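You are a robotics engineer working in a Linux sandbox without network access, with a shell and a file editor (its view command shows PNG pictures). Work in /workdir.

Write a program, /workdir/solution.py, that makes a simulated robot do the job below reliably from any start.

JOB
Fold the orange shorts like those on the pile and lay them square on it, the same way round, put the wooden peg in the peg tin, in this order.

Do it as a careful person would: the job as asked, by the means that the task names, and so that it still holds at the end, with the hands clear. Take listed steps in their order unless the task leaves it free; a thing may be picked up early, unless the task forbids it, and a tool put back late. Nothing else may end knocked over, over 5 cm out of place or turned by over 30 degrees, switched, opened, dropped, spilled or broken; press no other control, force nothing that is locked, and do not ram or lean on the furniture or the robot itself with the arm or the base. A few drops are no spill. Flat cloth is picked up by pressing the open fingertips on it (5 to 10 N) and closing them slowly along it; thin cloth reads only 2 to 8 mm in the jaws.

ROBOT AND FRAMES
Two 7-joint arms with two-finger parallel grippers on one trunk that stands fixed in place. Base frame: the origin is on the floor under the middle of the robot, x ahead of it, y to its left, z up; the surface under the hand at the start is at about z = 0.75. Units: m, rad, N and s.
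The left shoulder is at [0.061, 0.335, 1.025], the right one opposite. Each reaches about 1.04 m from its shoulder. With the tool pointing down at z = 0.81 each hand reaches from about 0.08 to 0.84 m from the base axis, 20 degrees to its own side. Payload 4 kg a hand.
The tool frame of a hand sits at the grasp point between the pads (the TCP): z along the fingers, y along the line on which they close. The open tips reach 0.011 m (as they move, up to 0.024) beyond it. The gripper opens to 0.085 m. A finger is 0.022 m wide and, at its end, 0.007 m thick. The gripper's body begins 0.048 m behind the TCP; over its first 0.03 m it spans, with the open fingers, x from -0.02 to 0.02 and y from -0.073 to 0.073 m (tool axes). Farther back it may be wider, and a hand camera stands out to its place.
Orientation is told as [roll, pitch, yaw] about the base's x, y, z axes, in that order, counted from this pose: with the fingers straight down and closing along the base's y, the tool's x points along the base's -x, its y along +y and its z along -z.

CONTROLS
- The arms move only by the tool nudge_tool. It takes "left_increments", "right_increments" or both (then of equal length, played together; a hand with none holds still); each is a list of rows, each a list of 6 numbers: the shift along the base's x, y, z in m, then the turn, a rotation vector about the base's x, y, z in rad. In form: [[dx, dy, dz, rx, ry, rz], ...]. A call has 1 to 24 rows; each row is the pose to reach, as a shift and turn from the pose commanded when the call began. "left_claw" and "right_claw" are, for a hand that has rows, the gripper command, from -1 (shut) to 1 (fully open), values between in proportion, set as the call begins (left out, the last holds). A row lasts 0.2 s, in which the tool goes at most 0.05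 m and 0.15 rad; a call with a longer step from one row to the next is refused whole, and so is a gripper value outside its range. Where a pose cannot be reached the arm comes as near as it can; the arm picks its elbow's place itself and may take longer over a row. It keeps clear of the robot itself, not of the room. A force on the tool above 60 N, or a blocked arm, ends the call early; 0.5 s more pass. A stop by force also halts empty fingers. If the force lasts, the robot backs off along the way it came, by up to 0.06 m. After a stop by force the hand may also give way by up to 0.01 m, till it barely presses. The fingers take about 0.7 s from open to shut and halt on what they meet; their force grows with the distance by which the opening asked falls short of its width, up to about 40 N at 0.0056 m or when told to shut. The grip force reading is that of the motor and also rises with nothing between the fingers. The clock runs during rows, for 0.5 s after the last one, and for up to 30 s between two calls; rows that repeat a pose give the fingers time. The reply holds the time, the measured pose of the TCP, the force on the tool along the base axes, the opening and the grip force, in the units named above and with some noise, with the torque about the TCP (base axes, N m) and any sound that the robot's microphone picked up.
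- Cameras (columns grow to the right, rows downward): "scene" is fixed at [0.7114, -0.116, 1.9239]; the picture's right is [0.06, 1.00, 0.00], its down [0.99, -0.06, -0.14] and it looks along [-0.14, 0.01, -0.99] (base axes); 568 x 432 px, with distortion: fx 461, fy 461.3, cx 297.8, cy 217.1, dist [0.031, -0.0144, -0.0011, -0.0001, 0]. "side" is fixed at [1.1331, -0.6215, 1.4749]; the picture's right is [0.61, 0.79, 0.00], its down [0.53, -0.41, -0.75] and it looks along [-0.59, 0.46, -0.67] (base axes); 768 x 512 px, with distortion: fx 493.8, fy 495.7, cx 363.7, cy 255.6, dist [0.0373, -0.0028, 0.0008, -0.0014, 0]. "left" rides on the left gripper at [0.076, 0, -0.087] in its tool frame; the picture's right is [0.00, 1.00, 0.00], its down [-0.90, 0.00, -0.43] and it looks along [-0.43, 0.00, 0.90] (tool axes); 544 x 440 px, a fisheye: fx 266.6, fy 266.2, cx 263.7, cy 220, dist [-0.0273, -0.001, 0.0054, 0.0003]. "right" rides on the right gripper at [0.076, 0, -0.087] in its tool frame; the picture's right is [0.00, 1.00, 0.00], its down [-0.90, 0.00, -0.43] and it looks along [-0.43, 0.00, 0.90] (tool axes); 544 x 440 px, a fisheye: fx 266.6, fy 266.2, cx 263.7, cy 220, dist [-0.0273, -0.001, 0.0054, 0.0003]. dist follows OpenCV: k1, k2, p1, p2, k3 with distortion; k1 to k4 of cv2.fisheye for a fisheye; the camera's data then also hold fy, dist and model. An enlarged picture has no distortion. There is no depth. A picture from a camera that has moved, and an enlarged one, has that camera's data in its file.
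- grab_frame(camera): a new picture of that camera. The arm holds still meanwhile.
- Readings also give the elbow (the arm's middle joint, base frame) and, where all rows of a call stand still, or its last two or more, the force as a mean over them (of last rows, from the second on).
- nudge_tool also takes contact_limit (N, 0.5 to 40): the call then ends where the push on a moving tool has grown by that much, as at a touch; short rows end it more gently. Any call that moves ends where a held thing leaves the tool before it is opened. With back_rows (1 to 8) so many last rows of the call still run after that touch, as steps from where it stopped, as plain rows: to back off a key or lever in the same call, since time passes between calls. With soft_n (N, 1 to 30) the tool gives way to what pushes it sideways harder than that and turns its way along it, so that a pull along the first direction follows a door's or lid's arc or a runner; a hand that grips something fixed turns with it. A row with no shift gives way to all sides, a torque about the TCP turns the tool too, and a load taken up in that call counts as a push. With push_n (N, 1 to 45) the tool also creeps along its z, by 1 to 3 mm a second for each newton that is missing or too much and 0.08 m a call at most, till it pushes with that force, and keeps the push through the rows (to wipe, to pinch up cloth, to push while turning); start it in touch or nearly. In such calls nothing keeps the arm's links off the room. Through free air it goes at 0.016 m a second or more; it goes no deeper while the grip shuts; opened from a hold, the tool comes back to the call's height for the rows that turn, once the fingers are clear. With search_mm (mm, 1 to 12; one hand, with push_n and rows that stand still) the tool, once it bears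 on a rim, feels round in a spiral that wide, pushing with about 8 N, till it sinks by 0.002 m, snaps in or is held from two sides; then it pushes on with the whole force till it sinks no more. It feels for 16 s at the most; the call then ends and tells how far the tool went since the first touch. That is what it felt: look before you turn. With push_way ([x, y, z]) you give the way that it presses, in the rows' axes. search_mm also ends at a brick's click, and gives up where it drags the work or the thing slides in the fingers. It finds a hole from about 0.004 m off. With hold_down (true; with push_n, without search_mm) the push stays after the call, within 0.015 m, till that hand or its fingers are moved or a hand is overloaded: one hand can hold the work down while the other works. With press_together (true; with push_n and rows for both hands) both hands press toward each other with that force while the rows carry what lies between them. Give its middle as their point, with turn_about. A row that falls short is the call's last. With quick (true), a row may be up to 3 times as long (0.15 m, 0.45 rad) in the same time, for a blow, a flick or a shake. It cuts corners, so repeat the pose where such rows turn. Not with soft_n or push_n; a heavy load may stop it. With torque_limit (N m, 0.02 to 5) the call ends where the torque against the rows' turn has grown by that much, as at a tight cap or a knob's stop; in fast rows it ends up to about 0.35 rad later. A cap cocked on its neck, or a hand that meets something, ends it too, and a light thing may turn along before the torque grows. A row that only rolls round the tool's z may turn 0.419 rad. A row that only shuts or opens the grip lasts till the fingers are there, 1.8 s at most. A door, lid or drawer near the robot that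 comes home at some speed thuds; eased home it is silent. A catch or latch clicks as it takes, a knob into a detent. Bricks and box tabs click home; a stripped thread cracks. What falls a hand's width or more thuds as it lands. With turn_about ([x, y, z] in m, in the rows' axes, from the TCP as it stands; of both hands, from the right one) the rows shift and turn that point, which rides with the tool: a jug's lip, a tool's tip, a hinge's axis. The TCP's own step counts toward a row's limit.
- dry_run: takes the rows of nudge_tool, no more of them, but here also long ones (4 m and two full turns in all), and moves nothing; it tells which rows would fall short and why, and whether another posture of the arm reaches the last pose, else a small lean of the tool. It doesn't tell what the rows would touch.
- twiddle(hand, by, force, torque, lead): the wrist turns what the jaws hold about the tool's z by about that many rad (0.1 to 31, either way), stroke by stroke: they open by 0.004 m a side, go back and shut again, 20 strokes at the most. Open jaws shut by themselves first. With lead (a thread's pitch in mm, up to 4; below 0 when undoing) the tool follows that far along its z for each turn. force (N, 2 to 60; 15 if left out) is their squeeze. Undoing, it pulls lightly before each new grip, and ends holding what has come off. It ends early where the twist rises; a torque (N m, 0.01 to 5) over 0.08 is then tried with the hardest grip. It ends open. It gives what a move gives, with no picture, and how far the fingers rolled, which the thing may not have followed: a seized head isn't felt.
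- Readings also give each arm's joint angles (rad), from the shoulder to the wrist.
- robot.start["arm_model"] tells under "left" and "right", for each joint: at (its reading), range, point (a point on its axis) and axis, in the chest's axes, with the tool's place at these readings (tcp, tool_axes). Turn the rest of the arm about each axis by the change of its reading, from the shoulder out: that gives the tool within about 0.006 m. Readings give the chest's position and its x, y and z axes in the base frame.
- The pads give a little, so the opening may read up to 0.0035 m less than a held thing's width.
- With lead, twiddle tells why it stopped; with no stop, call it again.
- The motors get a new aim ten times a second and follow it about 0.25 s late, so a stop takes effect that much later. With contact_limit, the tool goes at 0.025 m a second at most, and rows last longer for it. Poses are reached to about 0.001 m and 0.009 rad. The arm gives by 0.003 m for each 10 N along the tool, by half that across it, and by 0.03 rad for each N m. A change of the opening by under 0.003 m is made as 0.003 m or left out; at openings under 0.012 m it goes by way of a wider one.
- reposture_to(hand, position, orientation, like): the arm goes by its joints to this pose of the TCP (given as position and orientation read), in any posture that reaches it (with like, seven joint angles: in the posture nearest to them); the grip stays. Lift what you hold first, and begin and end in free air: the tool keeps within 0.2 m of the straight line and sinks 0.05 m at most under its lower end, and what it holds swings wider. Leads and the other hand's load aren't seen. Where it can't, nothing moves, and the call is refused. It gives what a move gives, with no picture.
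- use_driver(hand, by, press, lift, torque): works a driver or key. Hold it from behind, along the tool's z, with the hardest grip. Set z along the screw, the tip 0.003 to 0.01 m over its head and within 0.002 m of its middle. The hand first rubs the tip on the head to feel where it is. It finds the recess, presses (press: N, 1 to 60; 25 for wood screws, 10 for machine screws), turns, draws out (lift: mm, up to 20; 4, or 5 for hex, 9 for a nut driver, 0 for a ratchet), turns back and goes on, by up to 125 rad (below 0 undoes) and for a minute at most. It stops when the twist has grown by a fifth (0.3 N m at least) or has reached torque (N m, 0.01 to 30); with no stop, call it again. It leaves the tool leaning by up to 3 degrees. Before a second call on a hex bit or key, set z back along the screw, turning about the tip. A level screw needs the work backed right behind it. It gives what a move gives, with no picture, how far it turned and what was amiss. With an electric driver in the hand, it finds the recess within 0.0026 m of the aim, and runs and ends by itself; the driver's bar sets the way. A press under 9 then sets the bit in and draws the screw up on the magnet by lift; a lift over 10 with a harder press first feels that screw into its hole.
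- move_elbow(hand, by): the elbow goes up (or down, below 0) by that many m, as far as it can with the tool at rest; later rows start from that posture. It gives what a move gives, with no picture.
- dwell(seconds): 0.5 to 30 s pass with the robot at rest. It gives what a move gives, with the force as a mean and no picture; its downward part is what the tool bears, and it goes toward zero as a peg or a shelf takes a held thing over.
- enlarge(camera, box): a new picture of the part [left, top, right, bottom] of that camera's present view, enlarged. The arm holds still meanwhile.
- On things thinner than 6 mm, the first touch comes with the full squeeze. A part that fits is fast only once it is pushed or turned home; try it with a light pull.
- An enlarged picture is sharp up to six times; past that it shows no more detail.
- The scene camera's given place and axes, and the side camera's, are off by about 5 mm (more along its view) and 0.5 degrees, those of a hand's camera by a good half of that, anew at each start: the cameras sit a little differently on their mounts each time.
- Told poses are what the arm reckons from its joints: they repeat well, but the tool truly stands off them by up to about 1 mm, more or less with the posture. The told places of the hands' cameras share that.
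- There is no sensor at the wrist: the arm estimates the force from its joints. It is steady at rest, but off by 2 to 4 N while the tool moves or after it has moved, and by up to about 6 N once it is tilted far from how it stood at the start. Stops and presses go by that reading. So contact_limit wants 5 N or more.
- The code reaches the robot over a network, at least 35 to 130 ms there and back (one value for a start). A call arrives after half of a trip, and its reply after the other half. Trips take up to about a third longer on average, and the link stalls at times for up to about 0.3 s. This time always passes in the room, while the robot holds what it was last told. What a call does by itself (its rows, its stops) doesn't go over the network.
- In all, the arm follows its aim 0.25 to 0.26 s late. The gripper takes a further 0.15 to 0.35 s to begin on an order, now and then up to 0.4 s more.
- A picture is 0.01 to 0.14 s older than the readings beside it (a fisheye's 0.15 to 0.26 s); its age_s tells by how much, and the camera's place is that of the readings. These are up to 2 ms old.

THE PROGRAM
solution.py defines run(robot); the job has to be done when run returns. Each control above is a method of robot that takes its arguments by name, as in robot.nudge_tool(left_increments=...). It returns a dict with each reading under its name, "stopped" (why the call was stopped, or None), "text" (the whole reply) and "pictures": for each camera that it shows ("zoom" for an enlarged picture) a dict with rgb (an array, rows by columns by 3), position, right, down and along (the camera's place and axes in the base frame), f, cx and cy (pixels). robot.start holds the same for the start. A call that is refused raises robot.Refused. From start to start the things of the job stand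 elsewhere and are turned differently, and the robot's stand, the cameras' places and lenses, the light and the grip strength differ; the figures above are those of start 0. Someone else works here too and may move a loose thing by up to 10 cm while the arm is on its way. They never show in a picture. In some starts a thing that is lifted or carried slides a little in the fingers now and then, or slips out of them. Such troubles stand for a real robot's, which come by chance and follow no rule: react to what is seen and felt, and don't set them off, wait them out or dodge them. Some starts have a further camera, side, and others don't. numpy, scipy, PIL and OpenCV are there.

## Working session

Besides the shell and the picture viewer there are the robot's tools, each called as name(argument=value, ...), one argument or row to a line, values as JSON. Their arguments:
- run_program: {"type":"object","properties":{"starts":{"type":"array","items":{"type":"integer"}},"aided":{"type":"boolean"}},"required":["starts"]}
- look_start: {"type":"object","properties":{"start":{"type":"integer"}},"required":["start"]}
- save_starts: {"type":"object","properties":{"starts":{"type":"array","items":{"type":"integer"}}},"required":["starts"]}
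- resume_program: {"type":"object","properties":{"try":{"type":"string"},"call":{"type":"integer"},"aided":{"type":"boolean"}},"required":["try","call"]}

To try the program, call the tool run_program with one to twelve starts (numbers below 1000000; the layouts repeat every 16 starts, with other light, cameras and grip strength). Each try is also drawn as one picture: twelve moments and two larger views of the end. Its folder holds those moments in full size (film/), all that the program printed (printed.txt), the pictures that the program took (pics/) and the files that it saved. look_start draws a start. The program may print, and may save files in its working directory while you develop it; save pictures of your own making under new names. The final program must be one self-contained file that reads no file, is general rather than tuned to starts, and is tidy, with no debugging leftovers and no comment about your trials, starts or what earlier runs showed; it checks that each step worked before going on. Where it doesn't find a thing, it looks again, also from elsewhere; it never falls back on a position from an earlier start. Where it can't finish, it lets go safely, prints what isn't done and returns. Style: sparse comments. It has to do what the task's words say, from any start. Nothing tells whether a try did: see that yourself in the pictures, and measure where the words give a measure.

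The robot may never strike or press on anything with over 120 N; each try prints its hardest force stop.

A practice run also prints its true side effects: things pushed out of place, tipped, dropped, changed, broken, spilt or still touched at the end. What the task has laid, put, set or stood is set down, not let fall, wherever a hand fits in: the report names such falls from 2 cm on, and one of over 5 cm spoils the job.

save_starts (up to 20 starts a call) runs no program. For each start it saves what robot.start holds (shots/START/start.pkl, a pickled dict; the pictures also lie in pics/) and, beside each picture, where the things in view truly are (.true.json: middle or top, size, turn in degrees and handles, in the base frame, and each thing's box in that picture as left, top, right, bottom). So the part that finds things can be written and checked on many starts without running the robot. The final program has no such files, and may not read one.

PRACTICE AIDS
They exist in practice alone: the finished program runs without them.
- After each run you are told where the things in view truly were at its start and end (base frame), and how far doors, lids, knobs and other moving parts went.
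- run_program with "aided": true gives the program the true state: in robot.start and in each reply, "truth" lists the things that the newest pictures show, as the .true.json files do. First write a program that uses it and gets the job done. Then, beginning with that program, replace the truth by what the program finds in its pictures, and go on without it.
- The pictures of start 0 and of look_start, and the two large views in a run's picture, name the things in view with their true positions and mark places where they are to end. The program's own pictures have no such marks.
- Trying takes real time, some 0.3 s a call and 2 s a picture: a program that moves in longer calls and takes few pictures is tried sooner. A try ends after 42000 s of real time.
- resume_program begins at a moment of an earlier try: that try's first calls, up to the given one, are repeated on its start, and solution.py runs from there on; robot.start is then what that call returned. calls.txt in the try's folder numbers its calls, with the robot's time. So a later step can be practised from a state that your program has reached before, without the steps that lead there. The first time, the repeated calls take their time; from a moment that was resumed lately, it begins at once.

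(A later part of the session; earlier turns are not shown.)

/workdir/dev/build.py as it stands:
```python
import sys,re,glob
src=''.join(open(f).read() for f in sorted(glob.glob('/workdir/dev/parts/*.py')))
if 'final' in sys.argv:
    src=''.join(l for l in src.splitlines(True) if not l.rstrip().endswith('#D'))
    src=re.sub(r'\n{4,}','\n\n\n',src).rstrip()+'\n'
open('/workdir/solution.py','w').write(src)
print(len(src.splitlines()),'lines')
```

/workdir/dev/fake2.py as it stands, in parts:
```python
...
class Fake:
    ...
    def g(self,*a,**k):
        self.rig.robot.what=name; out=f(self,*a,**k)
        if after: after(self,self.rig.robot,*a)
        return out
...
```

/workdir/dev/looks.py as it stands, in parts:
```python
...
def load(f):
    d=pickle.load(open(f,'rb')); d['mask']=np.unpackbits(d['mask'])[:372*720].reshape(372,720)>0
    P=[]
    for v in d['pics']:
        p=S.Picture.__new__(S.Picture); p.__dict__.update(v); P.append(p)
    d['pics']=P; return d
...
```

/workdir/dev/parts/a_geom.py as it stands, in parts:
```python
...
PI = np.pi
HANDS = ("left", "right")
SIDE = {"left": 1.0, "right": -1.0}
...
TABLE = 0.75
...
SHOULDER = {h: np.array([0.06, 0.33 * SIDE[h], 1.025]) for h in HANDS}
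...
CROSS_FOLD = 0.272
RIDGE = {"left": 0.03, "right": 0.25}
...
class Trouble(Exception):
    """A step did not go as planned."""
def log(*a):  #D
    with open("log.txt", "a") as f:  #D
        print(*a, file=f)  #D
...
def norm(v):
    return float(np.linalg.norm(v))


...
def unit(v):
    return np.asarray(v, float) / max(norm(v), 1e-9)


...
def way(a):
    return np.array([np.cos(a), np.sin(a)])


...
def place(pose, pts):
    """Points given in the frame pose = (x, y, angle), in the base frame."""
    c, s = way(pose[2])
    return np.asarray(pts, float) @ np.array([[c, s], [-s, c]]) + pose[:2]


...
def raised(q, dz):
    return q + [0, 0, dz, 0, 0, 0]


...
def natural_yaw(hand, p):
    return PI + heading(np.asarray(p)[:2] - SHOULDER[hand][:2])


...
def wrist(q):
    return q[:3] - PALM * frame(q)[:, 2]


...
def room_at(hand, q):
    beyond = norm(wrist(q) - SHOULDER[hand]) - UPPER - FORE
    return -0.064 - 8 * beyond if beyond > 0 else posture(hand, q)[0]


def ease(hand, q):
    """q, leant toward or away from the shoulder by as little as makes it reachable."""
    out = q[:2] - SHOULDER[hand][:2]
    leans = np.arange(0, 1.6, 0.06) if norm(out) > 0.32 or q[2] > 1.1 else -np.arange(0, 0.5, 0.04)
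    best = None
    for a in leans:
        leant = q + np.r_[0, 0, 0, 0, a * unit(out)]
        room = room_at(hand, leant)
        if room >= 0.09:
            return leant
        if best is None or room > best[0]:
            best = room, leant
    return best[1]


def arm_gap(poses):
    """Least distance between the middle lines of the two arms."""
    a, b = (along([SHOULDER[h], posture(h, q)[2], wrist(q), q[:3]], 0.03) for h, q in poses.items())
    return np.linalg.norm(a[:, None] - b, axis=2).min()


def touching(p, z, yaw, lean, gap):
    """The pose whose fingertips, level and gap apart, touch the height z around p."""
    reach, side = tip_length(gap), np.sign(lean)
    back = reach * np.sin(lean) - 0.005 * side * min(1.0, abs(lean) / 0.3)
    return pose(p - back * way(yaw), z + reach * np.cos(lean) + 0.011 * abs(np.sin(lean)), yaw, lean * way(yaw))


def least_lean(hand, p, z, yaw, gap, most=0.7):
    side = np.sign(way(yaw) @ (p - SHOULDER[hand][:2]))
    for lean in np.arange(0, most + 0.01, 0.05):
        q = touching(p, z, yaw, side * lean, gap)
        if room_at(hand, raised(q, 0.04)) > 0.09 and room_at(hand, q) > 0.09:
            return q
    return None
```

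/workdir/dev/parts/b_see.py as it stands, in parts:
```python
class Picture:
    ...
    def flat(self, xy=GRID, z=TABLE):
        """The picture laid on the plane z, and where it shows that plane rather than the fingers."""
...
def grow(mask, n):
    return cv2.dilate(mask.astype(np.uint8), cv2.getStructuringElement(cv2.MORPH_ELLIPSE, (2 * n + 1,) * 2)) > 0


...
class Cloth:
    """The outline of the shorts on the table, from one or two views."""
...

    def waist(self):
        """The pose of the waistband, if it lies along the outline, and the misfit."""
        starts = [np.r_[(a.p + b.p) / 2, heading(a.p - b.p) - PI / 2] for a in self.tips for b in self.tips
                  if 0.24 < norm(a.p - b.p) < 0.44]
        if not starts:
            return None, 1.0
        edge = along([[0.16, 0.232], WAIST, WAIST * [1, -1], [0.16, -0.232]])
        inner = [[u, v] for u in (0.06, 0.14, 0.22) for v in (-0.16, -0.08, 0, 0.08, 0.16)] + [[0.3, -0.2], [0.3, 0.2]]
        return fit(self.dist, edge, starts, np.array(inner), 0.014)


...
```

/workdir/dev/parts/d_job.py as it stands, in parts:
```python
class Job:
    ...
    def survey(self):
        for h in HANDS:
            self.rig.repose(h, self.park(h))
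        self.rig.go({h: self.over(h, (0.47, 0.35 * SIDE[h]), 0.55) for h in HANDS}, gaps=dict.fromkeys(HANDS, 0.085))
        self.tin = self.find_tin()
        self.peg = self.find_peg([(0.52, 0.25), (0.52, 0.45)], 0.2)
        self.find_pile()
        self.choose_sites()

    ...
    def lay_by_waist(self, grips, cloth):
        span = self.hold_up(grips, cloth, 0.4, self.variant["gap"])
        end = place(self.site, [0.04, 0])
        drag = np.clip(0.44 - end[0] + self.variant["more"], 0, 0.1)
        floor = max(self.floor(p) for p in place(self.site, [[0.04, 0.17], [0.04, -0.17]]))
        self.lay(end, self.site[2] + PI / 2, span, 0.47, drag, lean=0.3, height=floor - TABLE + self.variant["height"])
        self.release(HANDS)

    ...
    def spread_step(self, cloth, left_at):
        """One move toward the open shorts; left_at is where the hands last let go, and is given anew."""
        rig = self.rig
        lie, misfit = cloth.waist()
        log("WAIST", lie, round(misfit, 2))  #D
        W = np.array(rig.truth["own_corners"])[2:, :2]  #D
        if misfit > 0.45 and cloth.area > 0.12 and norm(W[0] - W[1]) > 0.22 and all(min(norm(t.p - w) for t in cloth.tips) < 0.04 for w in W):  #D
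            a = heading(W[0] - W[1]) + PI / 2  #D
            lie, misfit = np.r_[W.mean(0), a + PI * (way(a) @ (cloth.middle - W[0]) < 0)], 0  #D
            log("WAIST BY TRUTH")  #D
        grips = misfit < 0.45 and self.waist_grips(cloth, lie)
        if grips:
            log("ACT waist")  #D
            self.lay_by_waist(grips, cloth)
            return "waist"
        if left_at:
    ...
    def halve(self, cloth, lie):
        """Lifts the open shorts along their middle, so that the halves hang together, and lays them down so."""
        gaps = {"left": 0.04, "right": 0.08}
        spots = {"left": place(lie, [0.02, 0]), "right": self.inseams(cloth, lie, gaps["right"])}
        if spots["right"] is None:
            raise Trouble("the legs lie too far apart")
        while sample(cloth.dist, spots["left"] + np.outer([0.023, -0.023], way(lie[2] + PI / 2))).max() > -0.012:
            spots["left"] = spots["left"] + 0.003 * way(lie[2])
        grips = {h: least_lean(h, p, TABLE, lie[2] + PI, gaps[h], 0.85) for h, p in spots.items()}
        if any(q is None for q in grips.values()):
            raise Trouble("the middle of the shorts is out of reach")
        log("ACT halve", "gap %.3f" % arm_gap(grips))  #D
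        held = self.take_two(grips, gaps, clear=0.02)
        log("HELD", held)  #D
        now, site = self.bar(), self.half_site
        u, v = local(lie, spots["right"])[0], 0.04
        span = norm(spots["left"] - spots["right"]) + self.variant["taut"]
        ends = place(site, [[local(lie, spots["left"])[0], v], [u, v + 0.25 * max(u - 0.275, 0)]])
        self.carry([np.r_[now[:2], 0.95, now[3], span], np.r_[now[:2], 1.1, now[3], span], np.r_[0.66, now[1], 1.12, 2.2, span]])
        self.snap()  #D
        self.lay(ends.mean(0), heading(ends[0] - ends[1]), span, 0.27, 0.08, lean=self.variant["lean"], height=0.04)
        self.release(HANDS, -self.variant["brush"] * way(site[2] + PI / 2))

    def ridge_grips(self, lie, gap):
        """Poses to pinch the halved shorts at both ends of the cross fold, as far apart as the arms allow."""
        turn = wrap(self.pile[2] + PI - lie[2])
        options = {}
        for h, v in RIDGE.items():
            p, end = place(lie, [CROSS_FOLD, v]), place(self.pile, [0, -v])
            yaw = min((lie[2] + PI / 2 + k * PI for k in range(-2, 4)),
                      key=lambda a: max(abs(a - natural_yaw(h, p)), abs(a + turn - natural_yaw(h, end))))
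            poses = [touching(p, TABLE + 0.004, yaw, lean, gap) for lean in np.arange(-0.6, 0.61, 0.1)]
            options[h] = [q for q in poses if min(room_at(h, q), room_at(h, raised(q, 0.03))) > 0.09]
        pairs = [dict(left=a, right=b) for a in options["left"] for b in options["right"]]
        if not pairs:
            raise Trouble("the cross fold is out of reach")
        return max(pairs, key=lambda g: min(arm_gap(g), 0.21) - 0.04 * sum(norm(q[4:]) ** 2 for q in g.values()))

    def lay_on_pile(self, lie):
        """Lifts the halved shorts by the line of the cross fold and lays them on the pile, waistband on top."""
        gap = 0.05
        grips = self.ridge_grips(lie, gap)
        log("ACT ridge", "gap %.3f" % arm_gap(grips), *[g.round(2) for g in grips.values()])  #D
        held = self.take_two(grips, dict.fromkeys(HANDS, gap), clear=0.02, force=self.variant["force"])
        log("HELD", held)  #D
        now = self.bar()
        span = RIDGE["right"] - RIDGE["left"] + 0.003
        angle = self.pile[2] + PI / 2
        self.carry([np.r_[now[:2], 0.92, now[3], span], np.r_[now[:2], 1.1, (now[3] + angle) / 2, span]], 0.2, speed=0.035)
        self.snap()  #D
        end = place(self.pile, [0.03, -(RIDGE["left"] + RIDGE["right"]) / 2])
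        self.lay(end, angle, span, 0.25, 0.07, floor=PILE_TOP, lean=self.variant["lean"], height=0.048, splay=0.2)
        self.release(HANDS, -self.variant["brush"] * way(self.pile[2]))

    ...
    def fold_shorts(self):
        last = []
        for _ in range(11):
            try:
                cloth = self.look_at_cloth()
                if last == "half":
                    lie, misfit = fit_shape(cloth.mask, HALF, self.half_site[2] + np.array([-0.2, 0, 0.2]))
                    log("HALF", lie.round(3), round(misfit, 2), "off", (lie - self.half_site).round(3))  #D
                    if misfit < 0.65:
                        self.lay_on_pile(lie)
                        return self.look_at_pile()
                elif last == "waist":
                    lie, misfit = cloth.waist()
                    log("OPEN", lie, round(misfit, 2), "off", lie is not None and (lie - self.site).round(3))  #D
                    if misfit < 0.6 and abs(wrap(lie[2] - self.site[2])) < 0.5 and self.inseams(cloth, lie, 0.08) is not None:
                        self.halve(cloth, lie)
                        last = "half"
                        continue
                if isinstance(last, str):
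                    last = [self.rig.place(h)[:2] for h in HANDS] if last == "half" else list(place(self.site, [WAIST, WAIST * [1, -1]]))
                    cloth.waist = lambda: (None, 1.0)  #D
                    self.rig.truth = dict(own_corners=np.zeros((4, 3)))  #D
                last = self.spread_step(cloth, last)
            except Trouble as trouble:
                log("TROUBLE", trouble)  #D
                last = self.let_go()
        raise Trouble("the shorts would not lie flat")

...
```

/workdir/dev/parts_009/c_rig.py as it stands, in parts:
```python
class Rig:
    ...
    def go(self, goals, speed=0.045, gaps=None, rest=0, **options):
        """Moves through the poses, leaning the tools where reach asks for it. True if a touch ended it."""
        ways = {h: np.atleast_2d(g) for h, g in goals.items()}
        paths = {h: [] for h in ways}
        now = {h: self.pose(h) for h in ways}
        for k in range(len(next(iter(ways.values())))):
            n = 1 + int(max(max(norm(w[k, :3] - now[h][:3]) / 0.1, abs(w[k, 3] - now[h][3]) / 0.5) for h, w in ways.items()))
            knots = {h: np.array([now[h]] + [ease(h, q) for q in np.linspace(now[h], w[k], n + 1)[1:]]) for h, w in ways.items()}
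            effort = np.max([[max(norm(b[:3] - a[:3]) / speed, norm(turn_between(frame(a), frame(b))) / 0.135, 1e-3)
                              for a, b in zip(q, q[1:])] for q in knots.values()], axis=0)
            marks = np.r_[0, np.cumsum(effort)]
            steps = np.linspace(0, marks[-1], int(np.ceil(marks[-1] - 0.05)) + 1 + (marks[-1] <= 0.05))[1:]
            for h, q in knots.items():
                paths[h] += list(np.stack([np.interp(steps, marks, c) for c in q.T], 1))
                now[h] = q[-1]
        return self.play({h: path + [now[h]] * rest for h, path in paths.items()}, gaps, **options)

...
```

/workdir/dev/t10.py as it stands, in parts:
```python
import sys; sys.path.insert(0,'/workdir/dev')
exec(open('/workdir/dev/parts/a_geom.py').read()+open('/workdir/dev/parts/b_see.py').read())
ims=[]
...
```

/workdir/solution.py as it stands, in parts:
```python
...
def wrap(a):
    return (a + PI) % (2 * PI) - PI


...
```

View /workdir/start0/pics/000_scene.png

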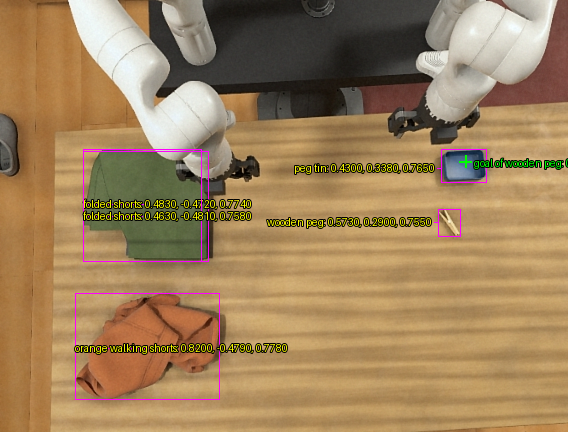

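View /workdir/start0/pics/000_side.png

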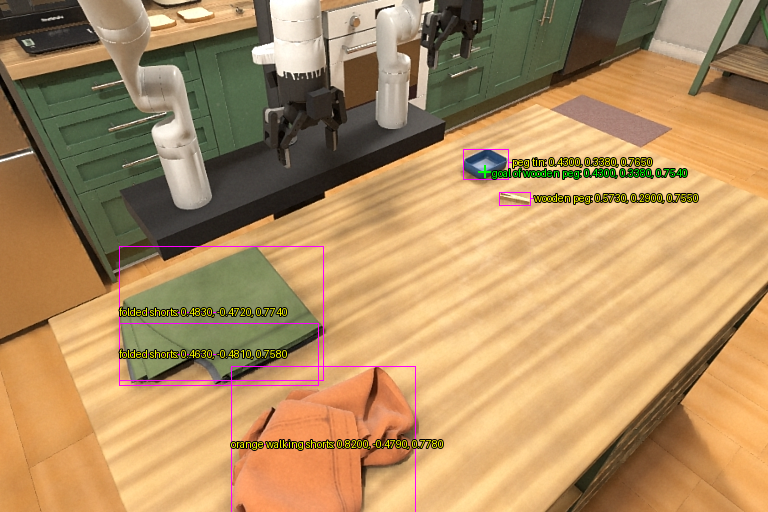

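View /tmp/sites0.png

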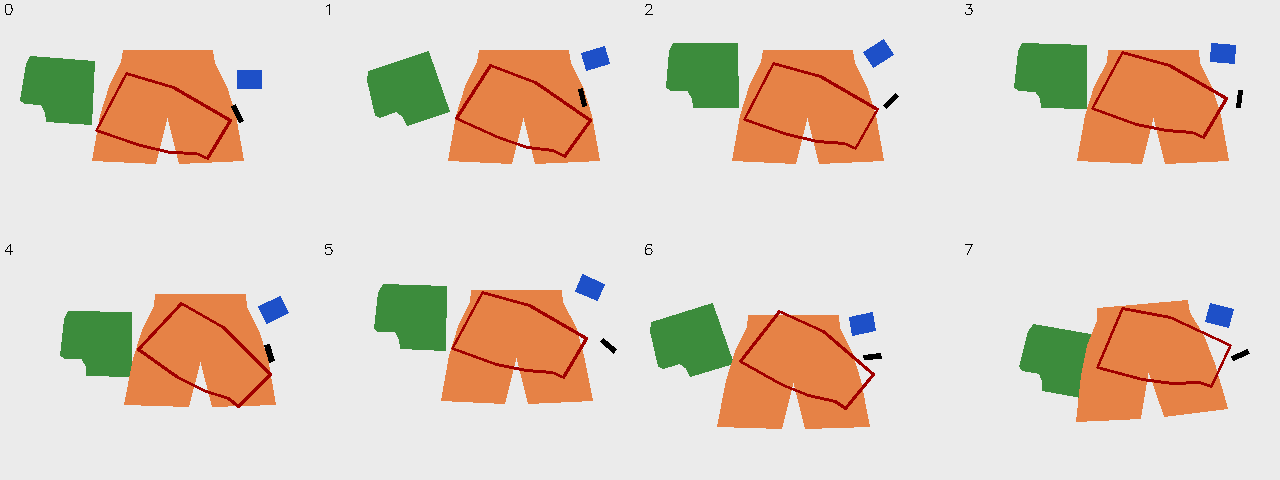

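View /tmp/sites8.png

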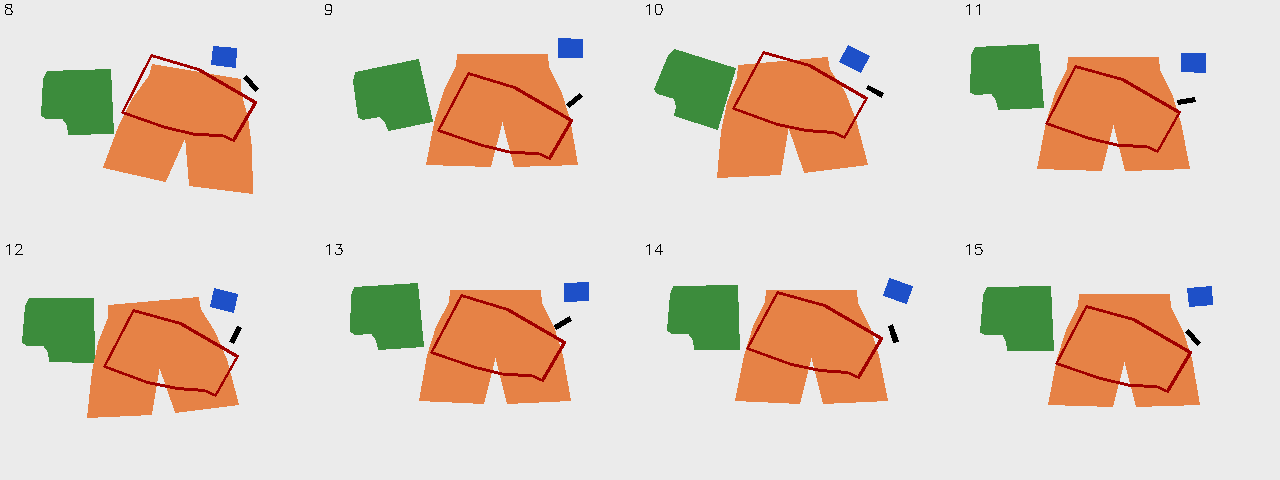

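```bash
cd /workdir; python3 - <<'E'
import re
def sub(f,a,b):
    s=open(f).read(); assert s.count(a)==1,(f,a,s.count(a)); open(f,'w').write(s.replace(a,b))
A,C,D='dev/parts/a_geom.py','dev/parts/c_rig.py','dev/parts/d_job.py'
sub(A,"""    leans = np.arange(0, 1.6, 0.06) if norm(out) > 0.32 or q[2] > 1.1 else -np.arange(0, 0.5, 0.04)
""","""    leans = np.arange(0, 1.6, 0.06) if norm(wrist(q) - SHOULDER[hand]) > 0.33 else -np.arange(0, 0.9, 0.06)
""")
sub(A,"""def touching(""","""def apart(poses):
    \"\"\"The poses, eased, with the tools leant by as little as keeps the two arms clear of each other.\"\"\"
    poses = {h: ease(h, q) for h, q in poses.items()}
    while len(poses) == 2 and arm_gap(poses) < 0.18:
        leant = [(h, q + np.r_[0, 0, 0, 0, 0.1 * way(a)]) for h, q in poses.items() for a in np.arange(8) * PI / 4]
        best = max(({**poses, h: q} for h, q in leant if room_at(h, q) > 0.07), key=arm_gap, default=poses)
        if arm_gap(best) < arm_gap(poses) + 0.004:
            break
        poses = best
    return poses


def touching(""")
sub(A,"""def least_lean(""","""def roomiest(spots, yaws, z, gaps):
    \"\"\"Poses for both hands to touch their spots, leant so that the arms are clear of each other.\"\"\"
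    options = []
    for h in HANDS:
        poses = [touching(spots[h], z, yaws[h], lean, gaps[h]) for lean in np.arange(-0.9, 0.91, 0.1)]
        options.append([q for q in poses if min(room_at(h, q), room_at(h, raised(q, 0.03))) > 0.09])
    pairs = [dict(left=a, right=b) for a in options[0] for b in options[1]]
    if not pairs:
        raise Trouble("the cloth is out of reach")
    return max(pairs, key=lambda g: min(arm_gap(g), 0.2) - 0.04 * sum(norm(q[4:]) ** 2 for q in g.values()))


def least_lean(""")
sub(C,"""            knots = {h: np.array([now[h]] + [ease(h, q) for q in np.linspace(now[h], w[k], n + 1)[1:]]) for h, w in ways.items()}
""","""            knots = [{h: now[h] + t * (w[k] - now[h]) for h, w in ways.items()} for t in np.arange(1, n + 1) / n]
            knots = [now] + [{h: ease(h, q) for h, q in poses.items()} if options else apart(poses) for poses in knots]
            knots = {h: np.array([poses[h] for poses in knots]) for h in ways}
""")
sub(D,"""        grips = {h: least_lean(h, p, TABLE, lie[2] + PI, gaps[h], 0.85) for h, p in spots.items()}
        if any(q is None for q in grips.values()):
            raise Trouble("the middle of the shorts is out of reach")
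        log("ACT halve", "gap %.3f" % arm_gap(grips))  #D
""","""        grips = roomiest(spots, dict.fromkeys(HANDS, lie[2] + PI), TABLE, gaps)
        log("ACT halve", "gap %.3f" % arm_gap(grips), *[g.round(2) for g in grips.values()])  #D
""")
s=open(D).read()
a=s.index("        options = {}\n        for h, v in RIDGE.items():"); b=s.index("    def lay_on_pile")
s=s[:a]+"""        spots, yaws = {}, {}
        for h, v in RIDGE.items():
            spots[h], end = place(lie, [CROSS_FOLD, v]), place(self.pile, [0, -v])
            yaws[h] = min((lie[2] + PI / 2 + k * PI for k in range(-2, 4)),
                          key=lambda a: max(abs(a - natural_yaw(h, spots[h])), abs(a + turn - natural_yaw(h, end))))
        return roomiest(spots, yaws, TABLE + 0.004, dict.fromkeys(HANDS, gap))

"""+s[b:]
open(D,'w').write(s)
sub(D,"""                for h in HANDS:
                    p = b[:2] + SIDE[h] * b[4] / 2 * way(b[3])
                    middle""","""                for h in HANDS:
                    out = b[:2] + SIDE[h] * b[4] / 2 * way(b[3]) - SHOULDER[h][:2]
                    b[:2] -= unit(out) * max(norm(out) - np.sqrt(1.0 - (b[2] - 1.025) ** 2), 0)
                for h in HANDS:
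                    p = b[:2] + SIDE[h] * b[4] / 2 * way(b[3])
                    middle""")
sub(D,"drag, lean=0.3, height","drag, lean=0.2, height")
E
python3 dev/build.py; (python3 dev/fake2.py 0 1 2 3 4 5 6 7 > /tmp/f0.txt 2>&1 &  python3 dev/fake2.py 8 9 10 11 12 13 14 15 > /tmp/f8.txt 2>&1; wait); cat /tmp/f0.txt /tmp/f8.txt
```

```text
1056 lines
0 clock 151 cpu 3 SITE [ 0.31 -0.    0.  ] cost 0.00010 | SITE2 [ 0.6    0.26  -2.094] cost 0.00000 | strip | strip | ends | waist | ACT halve gap 0.207 [ 0.33 -0.    0.77  3.14 | ACT ridge gap 0.201 [ 0.49  0.01  0.78  2.62
1 clock 150 cpu 3 SITE [0.31 0.15 0.  ] cost 0.00096 | SITE2 [ 0.6    0.425 -2.182] cost 0.00002 | strip | strip | ends | waist | ACT halve gap 0.191 [0.33 0.15 0.77 3.15 0.2 | ACT ridge gap 0.203 [ 0.47  0.18  0.78  2.53
2 clock 148 cpu 4 SITE [ 0.31 -0.    0.  ] cost 0.00012 | SITE2 [ 0.555  0.29  -2.094] cost 0.00000 | strip | strip | ends | waist | ACT halve gap 0.207 [ 0.33  0.    0.77  3.14 | ACT ridge gap 0.211 [ 0.44  0.04  0.78  2.62
3 clock 151 cpu 3 SITE [0.31  0.105 0.   ] cost 0.00080 | SITE2 [ 0.51   0.41  -2.094] cost 0.00000 | strip | strip | ends | waist | ACT halve gap 0.209 [0.33 0.1  0.77 3.15 0.2 | ACT ridge gap 0.220 [ 0.4   0.16  0.78  2.62
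4 clock 148 cpu 3 SITE [0.325 0.135 0.   ] cost 0.00174 | SITE2 [ 0.66   0.425 -2.356] cost 0.00013 | strip | strip | ends | waist | ACT halve gap 0.207 [ 0.34  0.13  0.77  3.14 | ACT ridge gap 0.214 [ 0.49  0.21  0.78  2.36
5 clock 148 cpu 3 SITE [0.31 0.12 0.  ] cost 0.00063 | SITE2 [ 0.51   0.41  -2.094] cost 0.00000 | strip | strip | ends | waist | ACT halve gap 0.200 [0.33 0.12 0.77 3.15 0.2 | ACT ridge gap 0.220 [ 0.4   0.16  0.78  2.62
6 clock 152 cpu 3 SITE [ 0.415 -0.06   0.   ] cost 0.00145 | SITE2 [ 0.645  0.275 -2.182] cost 0.00005 | strip | strip | ends | waist | ACT halve gap 0.198 [ 0.42 -0.06  0.77  3.14 | ACT ridge gap 0.210 [ 0.51  0.04  0.78  2.53
7 clock 152 cpu 3 SITE [0.37  0.06  0.087] cost 0.00403 | SITE2 [ 0.54   0.425 -2.007] cost 0.00010 | strip | strip | ends | waist | ACT halve gap 0.198 [0.38 0.06 0.78 3.23 0.5 | ACT ridge gap 0.217 [ 0.45  0.17  0.78  2.7 
8 clock 150 cpu 3 SITE [ 0.4    0.12  -0.175] cost 0.00177 | SITE2 [ 0.525  0.365 -2.094] cost 0.00000 | strip | strip | ends | waist | ACT halve gap 0.205 [ 0.42  0.12  0.77  2.97 | ACT ridge gap 0.220 [ 0.41  0.11  0.78  2.62
9 clock 152 cpu 3 SITE [0.325 0.06  0.   ] cost 0.00059 | SITE2 [ 0.6    0.35  -2.094] cost 0.00000 | strip | strip | ends | waist | ACT halve gap 0.212 [ 0.34  0.06  0.77  3.14 | ACT ridge gap 0.210 [ 0.49  0.1   0.78  2.62
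10 clock 150 cpu 3 SITE [ 0.355 -0.105  0.087] cost 0.00051 | SITE2 [ 0.51   0.245 -2.094] cost 0.00000 | strip | strip | ends | waist | ACT halve gap 0.192 [ 0.36 -0.1   0.77  3.23 | ACT ridge gap 0.216 [ 0.4  -0.01  0.78  2.62
11 clock 152 cpu 4 SITE [ 0.34 -0.06  0.  ] cost 0.00006 | SITE2 [ 0.57   0.215 -2.094] cost 0.00000 | strip | strip | ends | waist | ACT halve gap 0.208 [ 0.35 -0.06  0.77  3.14 | ACT ridge gap 0.203 [ 0.46 -0.04  0.78  2.62
12 clock 153 cpu 3 SITE [ 0.355 -0.06   0.087] cost 0.00081 | SITE2 [ 0.585  0.29  -2.094] cost 0.00000 | strip | strip | ends | waist | ACT halve gap 0.206 [ 0.36 -0.06  0.77  3.23 | ACT ridge gap 0.206 [ 0.47  0.04  0.78  2.62
13 clock 152 cpu 3 SITE [0.31 0.03 0.  ] cost 0.00014 | SITE2 [ 0.525  0.32  -2.094] cost 0.00000 | strip | strip | ends | waist | ACT halve gap 0.199 [0.33 0.03 0.77 3.14 0.2 | ACT ridge gap 0.218 [ 0.41  0.07  0.78  2.62
14 clock 149 cpu 3 SITE [0.31  0.015 0.   ] cost 0.00008 | SITE2 [ 0.51   0.305 -2.094] cost 0.00000 | strip | strip | ends | waist | ACT halve gap 0.209 [0.33 0.01 0.77 3.14 0.3 | ACT ridge gap 0.218 [ 0.4   0.05  0.78  2.62
15 clock 154 cpu 3 SITE [ 0.325 -0.015  0.   ] cost 0.00011 | SITE2 [ 0.57   0.26  -2.094] cost 0.00000 | strip | strip | ends | waist | ACT halve gap 0.209 [ 0.34 -0.01  0.78  3.14 | ACT ridge gap 0.206 [ 0.46  0.01  0.78  2.62
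```

```bash
cd /workdir; cat > dev/t12.py <<'E'
import sys,glob; sys.path.insert(0,'/workdir'); sys.path.insert(0,'/workdir/dev')
import numpy as np, solution as S, looks
rows=[]
for f in sorted(glob.glob('/workdir/runs/%s_*/look*.pkl'%sys.argv[1])):
    d=looks.load(f)
    if len(d['pics'])<2: continue
    try: c=S.Cloth([p.flat(z=0.753) for p in d['pics']], S.grow(d['mask'],16))
    except Exception as e: print(f,e); continue
    lie,m=c.waist(); W=np.array(d['truth']['own_corners'])[2:,:2]
    err=9
    if lie is not None:
        P=S.place(lie,[S.WAIST,S.WAIST*[1,-1]]); err=min(np.linalg.norm(P-W,axis=1).max(),np.linalg.norm(P[::-1]-W,axis=1).max())
    vis=max(min(S.norm(t.p-w) for t in c.tips) for w in W)
    rows.append((m,err,S.norm(W[0]-W[1]),vis,c.area,d['truth']['lies_open'],f[14:]))
for r in sorted(rows):
    if r[0]<0.52 or (r[2]>0.25 and r[3]<0.04): print('misfit %.2f err %.3f WW %.2f vis %.3f area %.3f open %.2f %s'%r)
print(len(rows))
E
python3 dev/t12.py 009
```

```text
misfit 0.08 err 0.035 WW 0.35 vis 0.022 area 0.209 open 0.84 009_start10/look11.pkl
misfit 0.08 err 0.012 WW 0.36 vis 0.009 area 0.212 open 0.86 009_start4/look08.pkl
misfit 0.08 err 0.012 WW 0.36 vis 0.008 area 0.210 open 0.85 009_start4/look09.pkl
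misfit 0.09 err 0.029 WW 0.35 vis 0.019 area 0.208 open 0.84 009_start10/look10.pkl
misfit 0.10 err 0.042 WW 0.32 vis 0.021 area 0.185 open 0.75 009_start10/look06.pkl
misfit 0.10 err 0.034 WW 0.34 vis 0.019 area 0.191 open 0.77 009_start10/look09.pkl
misfit 0.12 err 0.036 WW 0.33 vis 0.021 area 0.197 open 0.81 009_start11/look07.pkl
misfit 0.12 err 0.036 WW 0.34 vis 0.023 area 0.200 open 0.81 009_start7/look10.pkl
misfit 0.12 err 0.022 WW 0.35 vis 0.015 area 0.179 open 0.73 009_start6/look12.pkl
misfit 0.13 err 0.369 WW 0.32 vis 0.030 area 0.164 open 0.65 009_start7/look03.pkl
misfit 0.13 err 0.028 WW 0.35 vis 0.005 area 0.196 open 0.79 009_start4/look07.pkl
misfit 0.13 err 0.026 WW 0.35 vis 0.013 area 0.179 open 0.73 009_start6/look08.pkl
misfit 0.14 err 0.038 WW 0.34 vis 0.017 area 0.214 open 0.88 009_start11/look08.pkl
misfit 0.14 err 0.035 WW 0.34 vis 0.023 area 0.205 open 0.82 009_start7/look11.pkl
misfit 0.15 err 0.037 WW 0.34 vis 0.017 area 0.213 open 0.87 009_start11/look09.pkl
misfit 0.15 err 0.360 WW 0.31 vis 0.028 area 0.160 open 0.65 009_start7/look05.pkl
misfit 0.15 err 0.365 WW 0.31 vis 0.032 area 0.167 open 0.67 009_start7/look04.pkl
misfit 0.16 err 0.020 WW 0.35 vis 0.009 area 0.179 open 0.73 009_start6/look10.pkl
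misfit 0.17 err 0.072 WW 0.30 vis 0.027 area 0.205 open 0.82 009_start8/look12.pkl
misfit 0.17 err 0.370 WW 0.36 vis 0.008 area 0.163 open 0.67 009_start6/look11.pkl
misfit 0.18 err 0.362 WW 0.23 vis 0.070 area 0.155 open 0.60 009_start1/look09.pkl
misfit 0.18 err 0.061 WW 0.31 vis 0.021 area 0.191 open 0.77 009_start8/look08.pkl
misfit 0.18 err 0.371 WW 0.29 vis 0.043 area 0.203 open 0.82 009_start8/look11.pkl
misfit 0.19 err 0.374 WW 0.27 vis 0.036 area 0.177 open 0.71 009_start0/look09.pkl
misfit 0.19 err 0.369 WW 0.29 vis 0.024 area 0.189 open 0.75 009_start10/look08.pkl
misfit 0.19 err 0.371 WW 0.24 vis 0.060 area 0.180 open 0.71 009_start1/look11.pkl
misfit 0.20 err 0.061 WW 0.30 vis 0.022 area 0.192 open 0.78 009_start8/look09.pkl
misfit 0.20 err 0.375 WW 0.16 vis 0.163 area 0.155 open 0.62 009_start13/look04.pkl
misfit 0.20 err 0.365 WW 0.28 vis 0.014 area 0.182 open 0.74 009_start10/look07.pkl
misfit 0.20 err 0.358 WW 0.27 vis 0.036 area 0.173 open 0.70 009_start0/look11.pkl
misfit 0.20 err 0.369 WW 0.28 vis 0.034 area 0.178 open 0.72 009_start0/look10.pkl
misfit 0.20 err 0.378 WW 0.24 vis 0.060 area 0.178 open 0.70 009_start1/look10.pkl
misfit 0.21 err 0.355 WW 0.17 vis 0.113 area 0.138 open 0.56 009_start6/look06.pkl
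misfit 0.21 err 0.360 WW 0.33 vis 0.121 area 0.154 open 0.63 009_start3/look11.pkl
misfit 0.21 err 0.362 WW 0.31 vis 0.033 area 0.187 open 0.74 009_start2/look12.pkl
misfit 0.21 err 0.023 WW 0.34 vis 0.014 area 0.182 open 0.73 009_start7/look12.pkl
misfit 0.21 err 0.363 WW 0.26 vis 0.043 area 0.168 open 0.67 009_start0/look07.pkl
misfit 0.22 err 0.083 WW 0.32 vis 0.049 area 0.152 open 0.61 009_start11/look04.pkl
misfit 0.22 err 0.032 WW 0.33 vis 0.019 area 0.182 open 0.73 009_start7/look09.pkl
misfit 0.22 err 0.387 WW 0.28 vis 0.103 area 0.166 open 0.66 009_start7/look06.pkl
misfit 0.23 err 0.366 WW 0.32 vis 0.009 area 0.169 open 0.69 009_start6/look09.pkl
misfit 0.23 err 0.078 WW 0.30 vis 0.031 area 0.194 open 0.77 009_start8/look10.pkl
misfit 0.23 err 0.367 WW 0.30 vis 0.033 area 0.170 open 0.71 009_start2/look10.pkl
misfit 0.23 err 0.361 WW 0.30 vis 0.032 area 0.171 open 0.68 009_start2/look11.pkl
misfit 0.24 err 0.215 WW 0.15 vis 0.118 area 0.161 open 0.64 009_start13/look06.pkl
misfit 0.24 err 0.368 WW 0.30 vis 0.034 area 0.170 open 0.67 009_start2/look07.pkl
misfit 0.24 err 0.207 WW 0.15 vis 0.157 area 0.173 open 0.69 009_start13/look07.pkl
misfit 0.25 err 0.379 WW 0.35 vis 0.010 area 0.164 open 0.67 009_start6/look07.pkl
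misfit 0.25 err 0.366 WW 0.34 vis 0.149 area 0.150 open 0.61 009_start3/look12.pkl
misfit 0.25 err 0.242 WW 0.15 vis 0.163 area 0.156 open 0.62 009_start13/look05.pkl
misfit 0.26 err 0.362 WW 0.28 vis 0.050 area 0.199 open 0.80 009_start8/look04.pkl
misfit 0.26 err 0.298 WW 0.21 vis 0.095 area 0.139 open 0.56 009_start4/look04.pkl
misfit 0.26 err 0.372 WW 0.26 vis 0.028 area 0.149 open 0.60 009_start0/look08.pkl
misfit 0.27 err 0.366 WW 0.30 vis 0.033 area 0.149 open 0.59 009_start2/look08.pkl
misfit 0.27 err 0.381 WW 0.26 vis 0.046 area 0.138 open 0.56 009_start0/look04.pkl
misfit 0.27 err 0.073 WW 0.26 vis 0.038 area 0.146 open 0.62 009_start0/look06.pkl
misfit 0.28 err 0.368 WW 0.27 vis 0.038 area 0.148 open 0.60 009_start0/look12.pkl
misfit 0.28 err 0.215 WW 0.15 vis 0.166 area 0.165 open 0.66 009_start13/look10.pkl
misfit 0.28 err 0.060 WW 0.30 vis 0.032 area 0.182 open 0.72 009_start2/look09.pkl
misfit 0.28 err 0.210 WW 0.15 vis 0.165 area 0.170 open 0.68 009_start13/look08.pkl
misfit 0.28 err 0.355 WW 0.28 vis 0.047 area 0.179 open 0.72 009_start8/look03.pkl
misfit 0.28 err 0.364 WW 0.29 vis 0.025 area 0.146 open 0.59 009_start2/look06.pkl
misfit 0.29 err 0.374 WW 0.26 vis 0.048 area 0.153 open 0.62 009_start0/look05.pkl
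misfit 0.29 err 0.408 WW 0.31 vis 0.035 area 0.124 open 0.51 009_start11/look06.pkl
misfit 0.30 err 0.361 WW 0.32 vis 0.150 area 0.154 open 0.63 009_start3/look10.pkl
misfit 0.30 err 0.340 WW 0.23 vis 0.052 area 0.174 open 0.68 009_start1/look12.pkl
misfit 0.31 err 0.197 WW 0.15 vis 0.178 area 0.173 open 0.69 009_start13/look11.pkl
misfit 0.31 err 0.321 WW 0.29 vis 0.044 area 0.089 open 0.35 009_start10/look03.pkl
misfit 0.32 err 0.208 WW 0.36 vis 0.118 area 0.143 open 0.57 009_start9/look05.pkl
misfit 0.32 err 0.199 WW 0.15 vis 0.096 area 0.174 open 0.70 009_start13/look09.pkl
misfit 0.32 err 0.195 WW 0.31 vis 0.162 area 0.145 open 0.58 009_start10/look04.pkl
misfit 0.32 err 0.192 WW 0.36 vis 0.104 area 0.139 open 0.55 009_start9/look11.pkl
misfit 0.32 err 0.185 WW 0.36 vis 0.091 area 0.138 open 0.55 009_start9/look07.pkl
misfit 0.33 err 0.221 WW 0.09 vis 0.097 area 0.085 open 0.33 009_start10/look02.pkl
misfit 0.33 err 0.351 WW 0.24 vis 0.252 area 0.146 open 0.57 009_start7/look08.pkl
misfit 0.34 err 0.196 WW 0.36 vis 0.105 area 0.141 open 0.57 009_start9/look09.pkl
misfit 0.34 err 0.260 WW 0.20 vis 0.184 area 0.121 open 0.50 009_start6/look05.pkl
misfit 0.34 err 0.249 WW 0.24 vis 0.172 area 0.160 open 0.64 009_start4/look06.pkl
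misfit 0.34 err 0.069 WW 0.30 vis 0.036 area 0.137 open 0.54 009_start2/look04.pkl
misfit 0.35 err 0.093 WW 0.28 vis 0.005 area 0.152 open 0.61 009_start8/look07.pkl
misfit 0.35 err 0.288 WW 0.31 vis 0.030 area 0.082 open 0.33 009_start2/look03.pkl
misfit 0.35 err 0.116 WW 0.31 vis 0.077 area 0.113 open 0.45 009_start3/look06.pkl
misfit 0.36 err 0.236 WW 0.36 vis 0.097 area 0.145 open 0.57 009_start9/look03.pkl
misfit 0.36 err 0.457 WW 0.31 vis 0.173 area 0.138 open 0.56 009_start3/look04.pkl
misfit 0.37 err 0.367 WW 0.20 vis 0.055 area 0.144 open 0.56 009_start1/look04.pkl
misfit 0.38 err 0.042 WW 0.30 vis 0.032 area 0.146 open 0.58 009_start2/look05.pkl
misfit 0.38 err 0.304 WW 0.19 vis 0.080 area 0.091 open 0.33 009_start13/look03.pkl
misfit 0.38 err 0.378 WW 0.25 vis 0.031 area 0.082 open 0.32 009_start1/look07.pkl
misfit 0.39 err 0.172 WW 0.25 vis 0.168 area 0.092 open 0.38 009_start8/look05.pkl
misfit 0.39 err 0.248 WW 0.28 vis 0.095 area 0.109 open 0.43 009_start10/look05.pkl
misfit 0.40 err 0.261 WW 0.08 vis 0.083 area 0.105 open 0.44 009_start6/look04.pkl
misfit 0.41 err 0.221 WW 0.19 vis 0.081 area 0.107 open 0.44 009_start13/look12.pkl
misfit 0.41 err 0.216 WW 0.18 vis 0.089 area 0.079 open 0.30 009_start0/look02.pkl
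misfit 0.41 err 0.284 WW 0.26 vis 0.071 area 0.083 open 0.32 009_start9/look10.pkl
misfit 0.41 err 0.280 WW 0.28 vis 0.104 area 0.100 open 0.40 009_start9/look04.pkl
misfit 0.42 err 0.204 WW 0.10 vis 0.089 area 0.063 open 0.24 009_start4/look02.pkl
misfit 0.42 err 0.243 WW 0.12 vis 0.170 area 0.081 open 0.30 009_start1/look02.pkl
misfit 0.42 err 0.246 WW 0.33 vis 0.075 area 0.083 open 0.34 009_start3/look08.pkl
misfit 0.42 err 0.282 WW 0.26 vis 0.103 area 0.097 open 0.39 009_start8/look02.pkl
misfit 0.43 err 0.314 WW 0.24 vis 0.081 area 0.077 open 0.31 009_start3/look03.pkl
misfit 0.43 err 0.226 WW 0.33 vis 0.054 area 0.124 open 0.49 009_start8/look06.pkl
misfit 0.44 err 0.239 WW 0.32 vis 0.029 area 0.079 open 0.32 009_start11/look05.pkl
misfit 0.44 err 0.275 WW 0.30 vis 0.057 area 0.098 open 0.39 009_start3/look07.pkl
misfit 0.44 err 0.327 WW 0.15 vis 0.131 area 0.113 open 0.44 009_start7/look07.pkl
misfit 0.44 err 0.208 WW 0.16 vis 0.112 area 0.078 open 0.30 009_start13/look02.pkl
misfit 0.44 err 0.338 WW 0.32 vis 0.112 area 0.128 open 0.51 009_start3/look09.pkl
misfit 0.45 err 0.272 WW 0.28 vis 0.020 area 0.084 open 0.34 009_start1/look08.pkl
misfit 0.45 err 0.199 WW 0.16 vis 0.116 area 0.077 open 0.30 009_start3/look02.pkl
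misfit 0.45 err 0.284 WW 0.15 vis 0.075 area 0.089 open 0.34 009_start1/look03.pkl
misfit 0.45 err 0.145 WW 0.26 vis 0.018 area 0.095 open 0.36 009_start1/look06.pkl
misfit 0.46 err 0.171 WW 0.37 vis 0.101 area 0.089 open 0.35 009_start11/look03.pkl
misfit 0.47 err 0.221 WW 0.10 vis 0.065 area 0.060 open 0.23 009_start6/look03.pkl
misfit 0.47 err 0.260 WW 0.06 vis 0.076 area 0.116 open 0.47 009_start4/look03.pkl
misfit 0.47 err 0.152 WW 0.27 vis 0.081 area 0.101 open 0.39 009_start9/look12.pkl
misfit 0.47 err 0.067 WW 0.28 vis 0.009 area 0.091 open 0.34 009_start1/look05.pkl
misfit 0.50 err 0.290 WW 0.27 vis 0.112 area 0.088 open 0.34 009_start9/look08.pkl
misfit 0.50 err 0.296 WW 0.23 vis 0.032 area 0.087 open 0.35 009_start0/look03.pkl
misfit 0.50 err 0.284 WW 0.28 vis 0.111 area 0.085 open 0.33 009_start9/look06.pkl
misfit 0.52 err 0.264 WW 0.30 vis 0.049 area 0.089 open 0.36 009_start9/look02.pkl
137
```

```bash
cd /workdir; python3 - <<'E'
def sub(f,a,b):
    s=open(f).read(); assert s.count(a)==1,(f,a,s.count(a)); open(f,'w').write(s.replace(a,b))
B,D='dev/parts/b_see.py','dev/parts/d_job.py'
sub(B,"def waist(self):","def waist(self, near=None):")
sub(B,"""        if not starts:
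""","""        if near is not None:
            starts = [near + [0, dy, da] for dy in (-0.04, 0, 0.04) for da in (-0.15, 0.15)]
        if not starts:
""")
sub(D,"""        if misfit > 0.45 and cloth.area > 0.12 and norm(W[0] - W[1]) > 0.22 and all(min(norm(t.p - w) for t in cloth.tips) < 0.04 for w in W):  #D
""","""        misfit = 1  #D
        if cloth.area > 0.115 and norm(W[0] - W[1]) > 0.22 and all(min(norm(t.p - w) for t in cloth.tips) < 0.055 for w in W):  #D
""")
sub(D,"""                    lie, misfit = cloth.waist()
                    log("OPEN\"""","""                    lie, misfit = cloth.waist(self.site)
                    log("OPEN\"""")
sub(D,"""if misfit < 0.6 and abs(wrap(lie[2] - self.site[2])) < 0.5 and""","""if misfit < 0.6 and (cloth.area > 0.185 or self.shots > 7) and""")
E
python3 dev/build.py; python3 dev/fake2.py 0 1 | cut -c1-250; grep -n "cloth.waist = \|self.rig.truth = dict" solution.py
```

```text
1059 lines
0 clock 175 cpu 4 SITE [ 0.31 -0.    0.  ] cost 0.00010 | SITE2 [ 0.6    0.26  -2.094] cost 0.00000 | strip | strip | ends | ends | waist | ACT halve gap 0.207 [0.33 0.   0.77 3.14 0.3 | ACT ridge gap 0.201 [ 0.49  0.01  0.78  2.62
1 clock 173 cpu 4 SITE [0.31 0.15 0.  ] cost 0.00096 | SITE2 [ 0.6    0.425 -2.182] cost 0.00002 | strip | strip | ends | ends | waist | ACT halve gap 0.191 [0.33 0.15 0.77 3.15 0.2 | ACT ridge gap 0.203 [ 0.47  0.18  0.78  2.53
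1011:                    cloth.waist = lambda: (None, 1.0)  #D
1012:                    self.rig.truth = dict(own_corners=np.zeros((4, 3)))  #D
```

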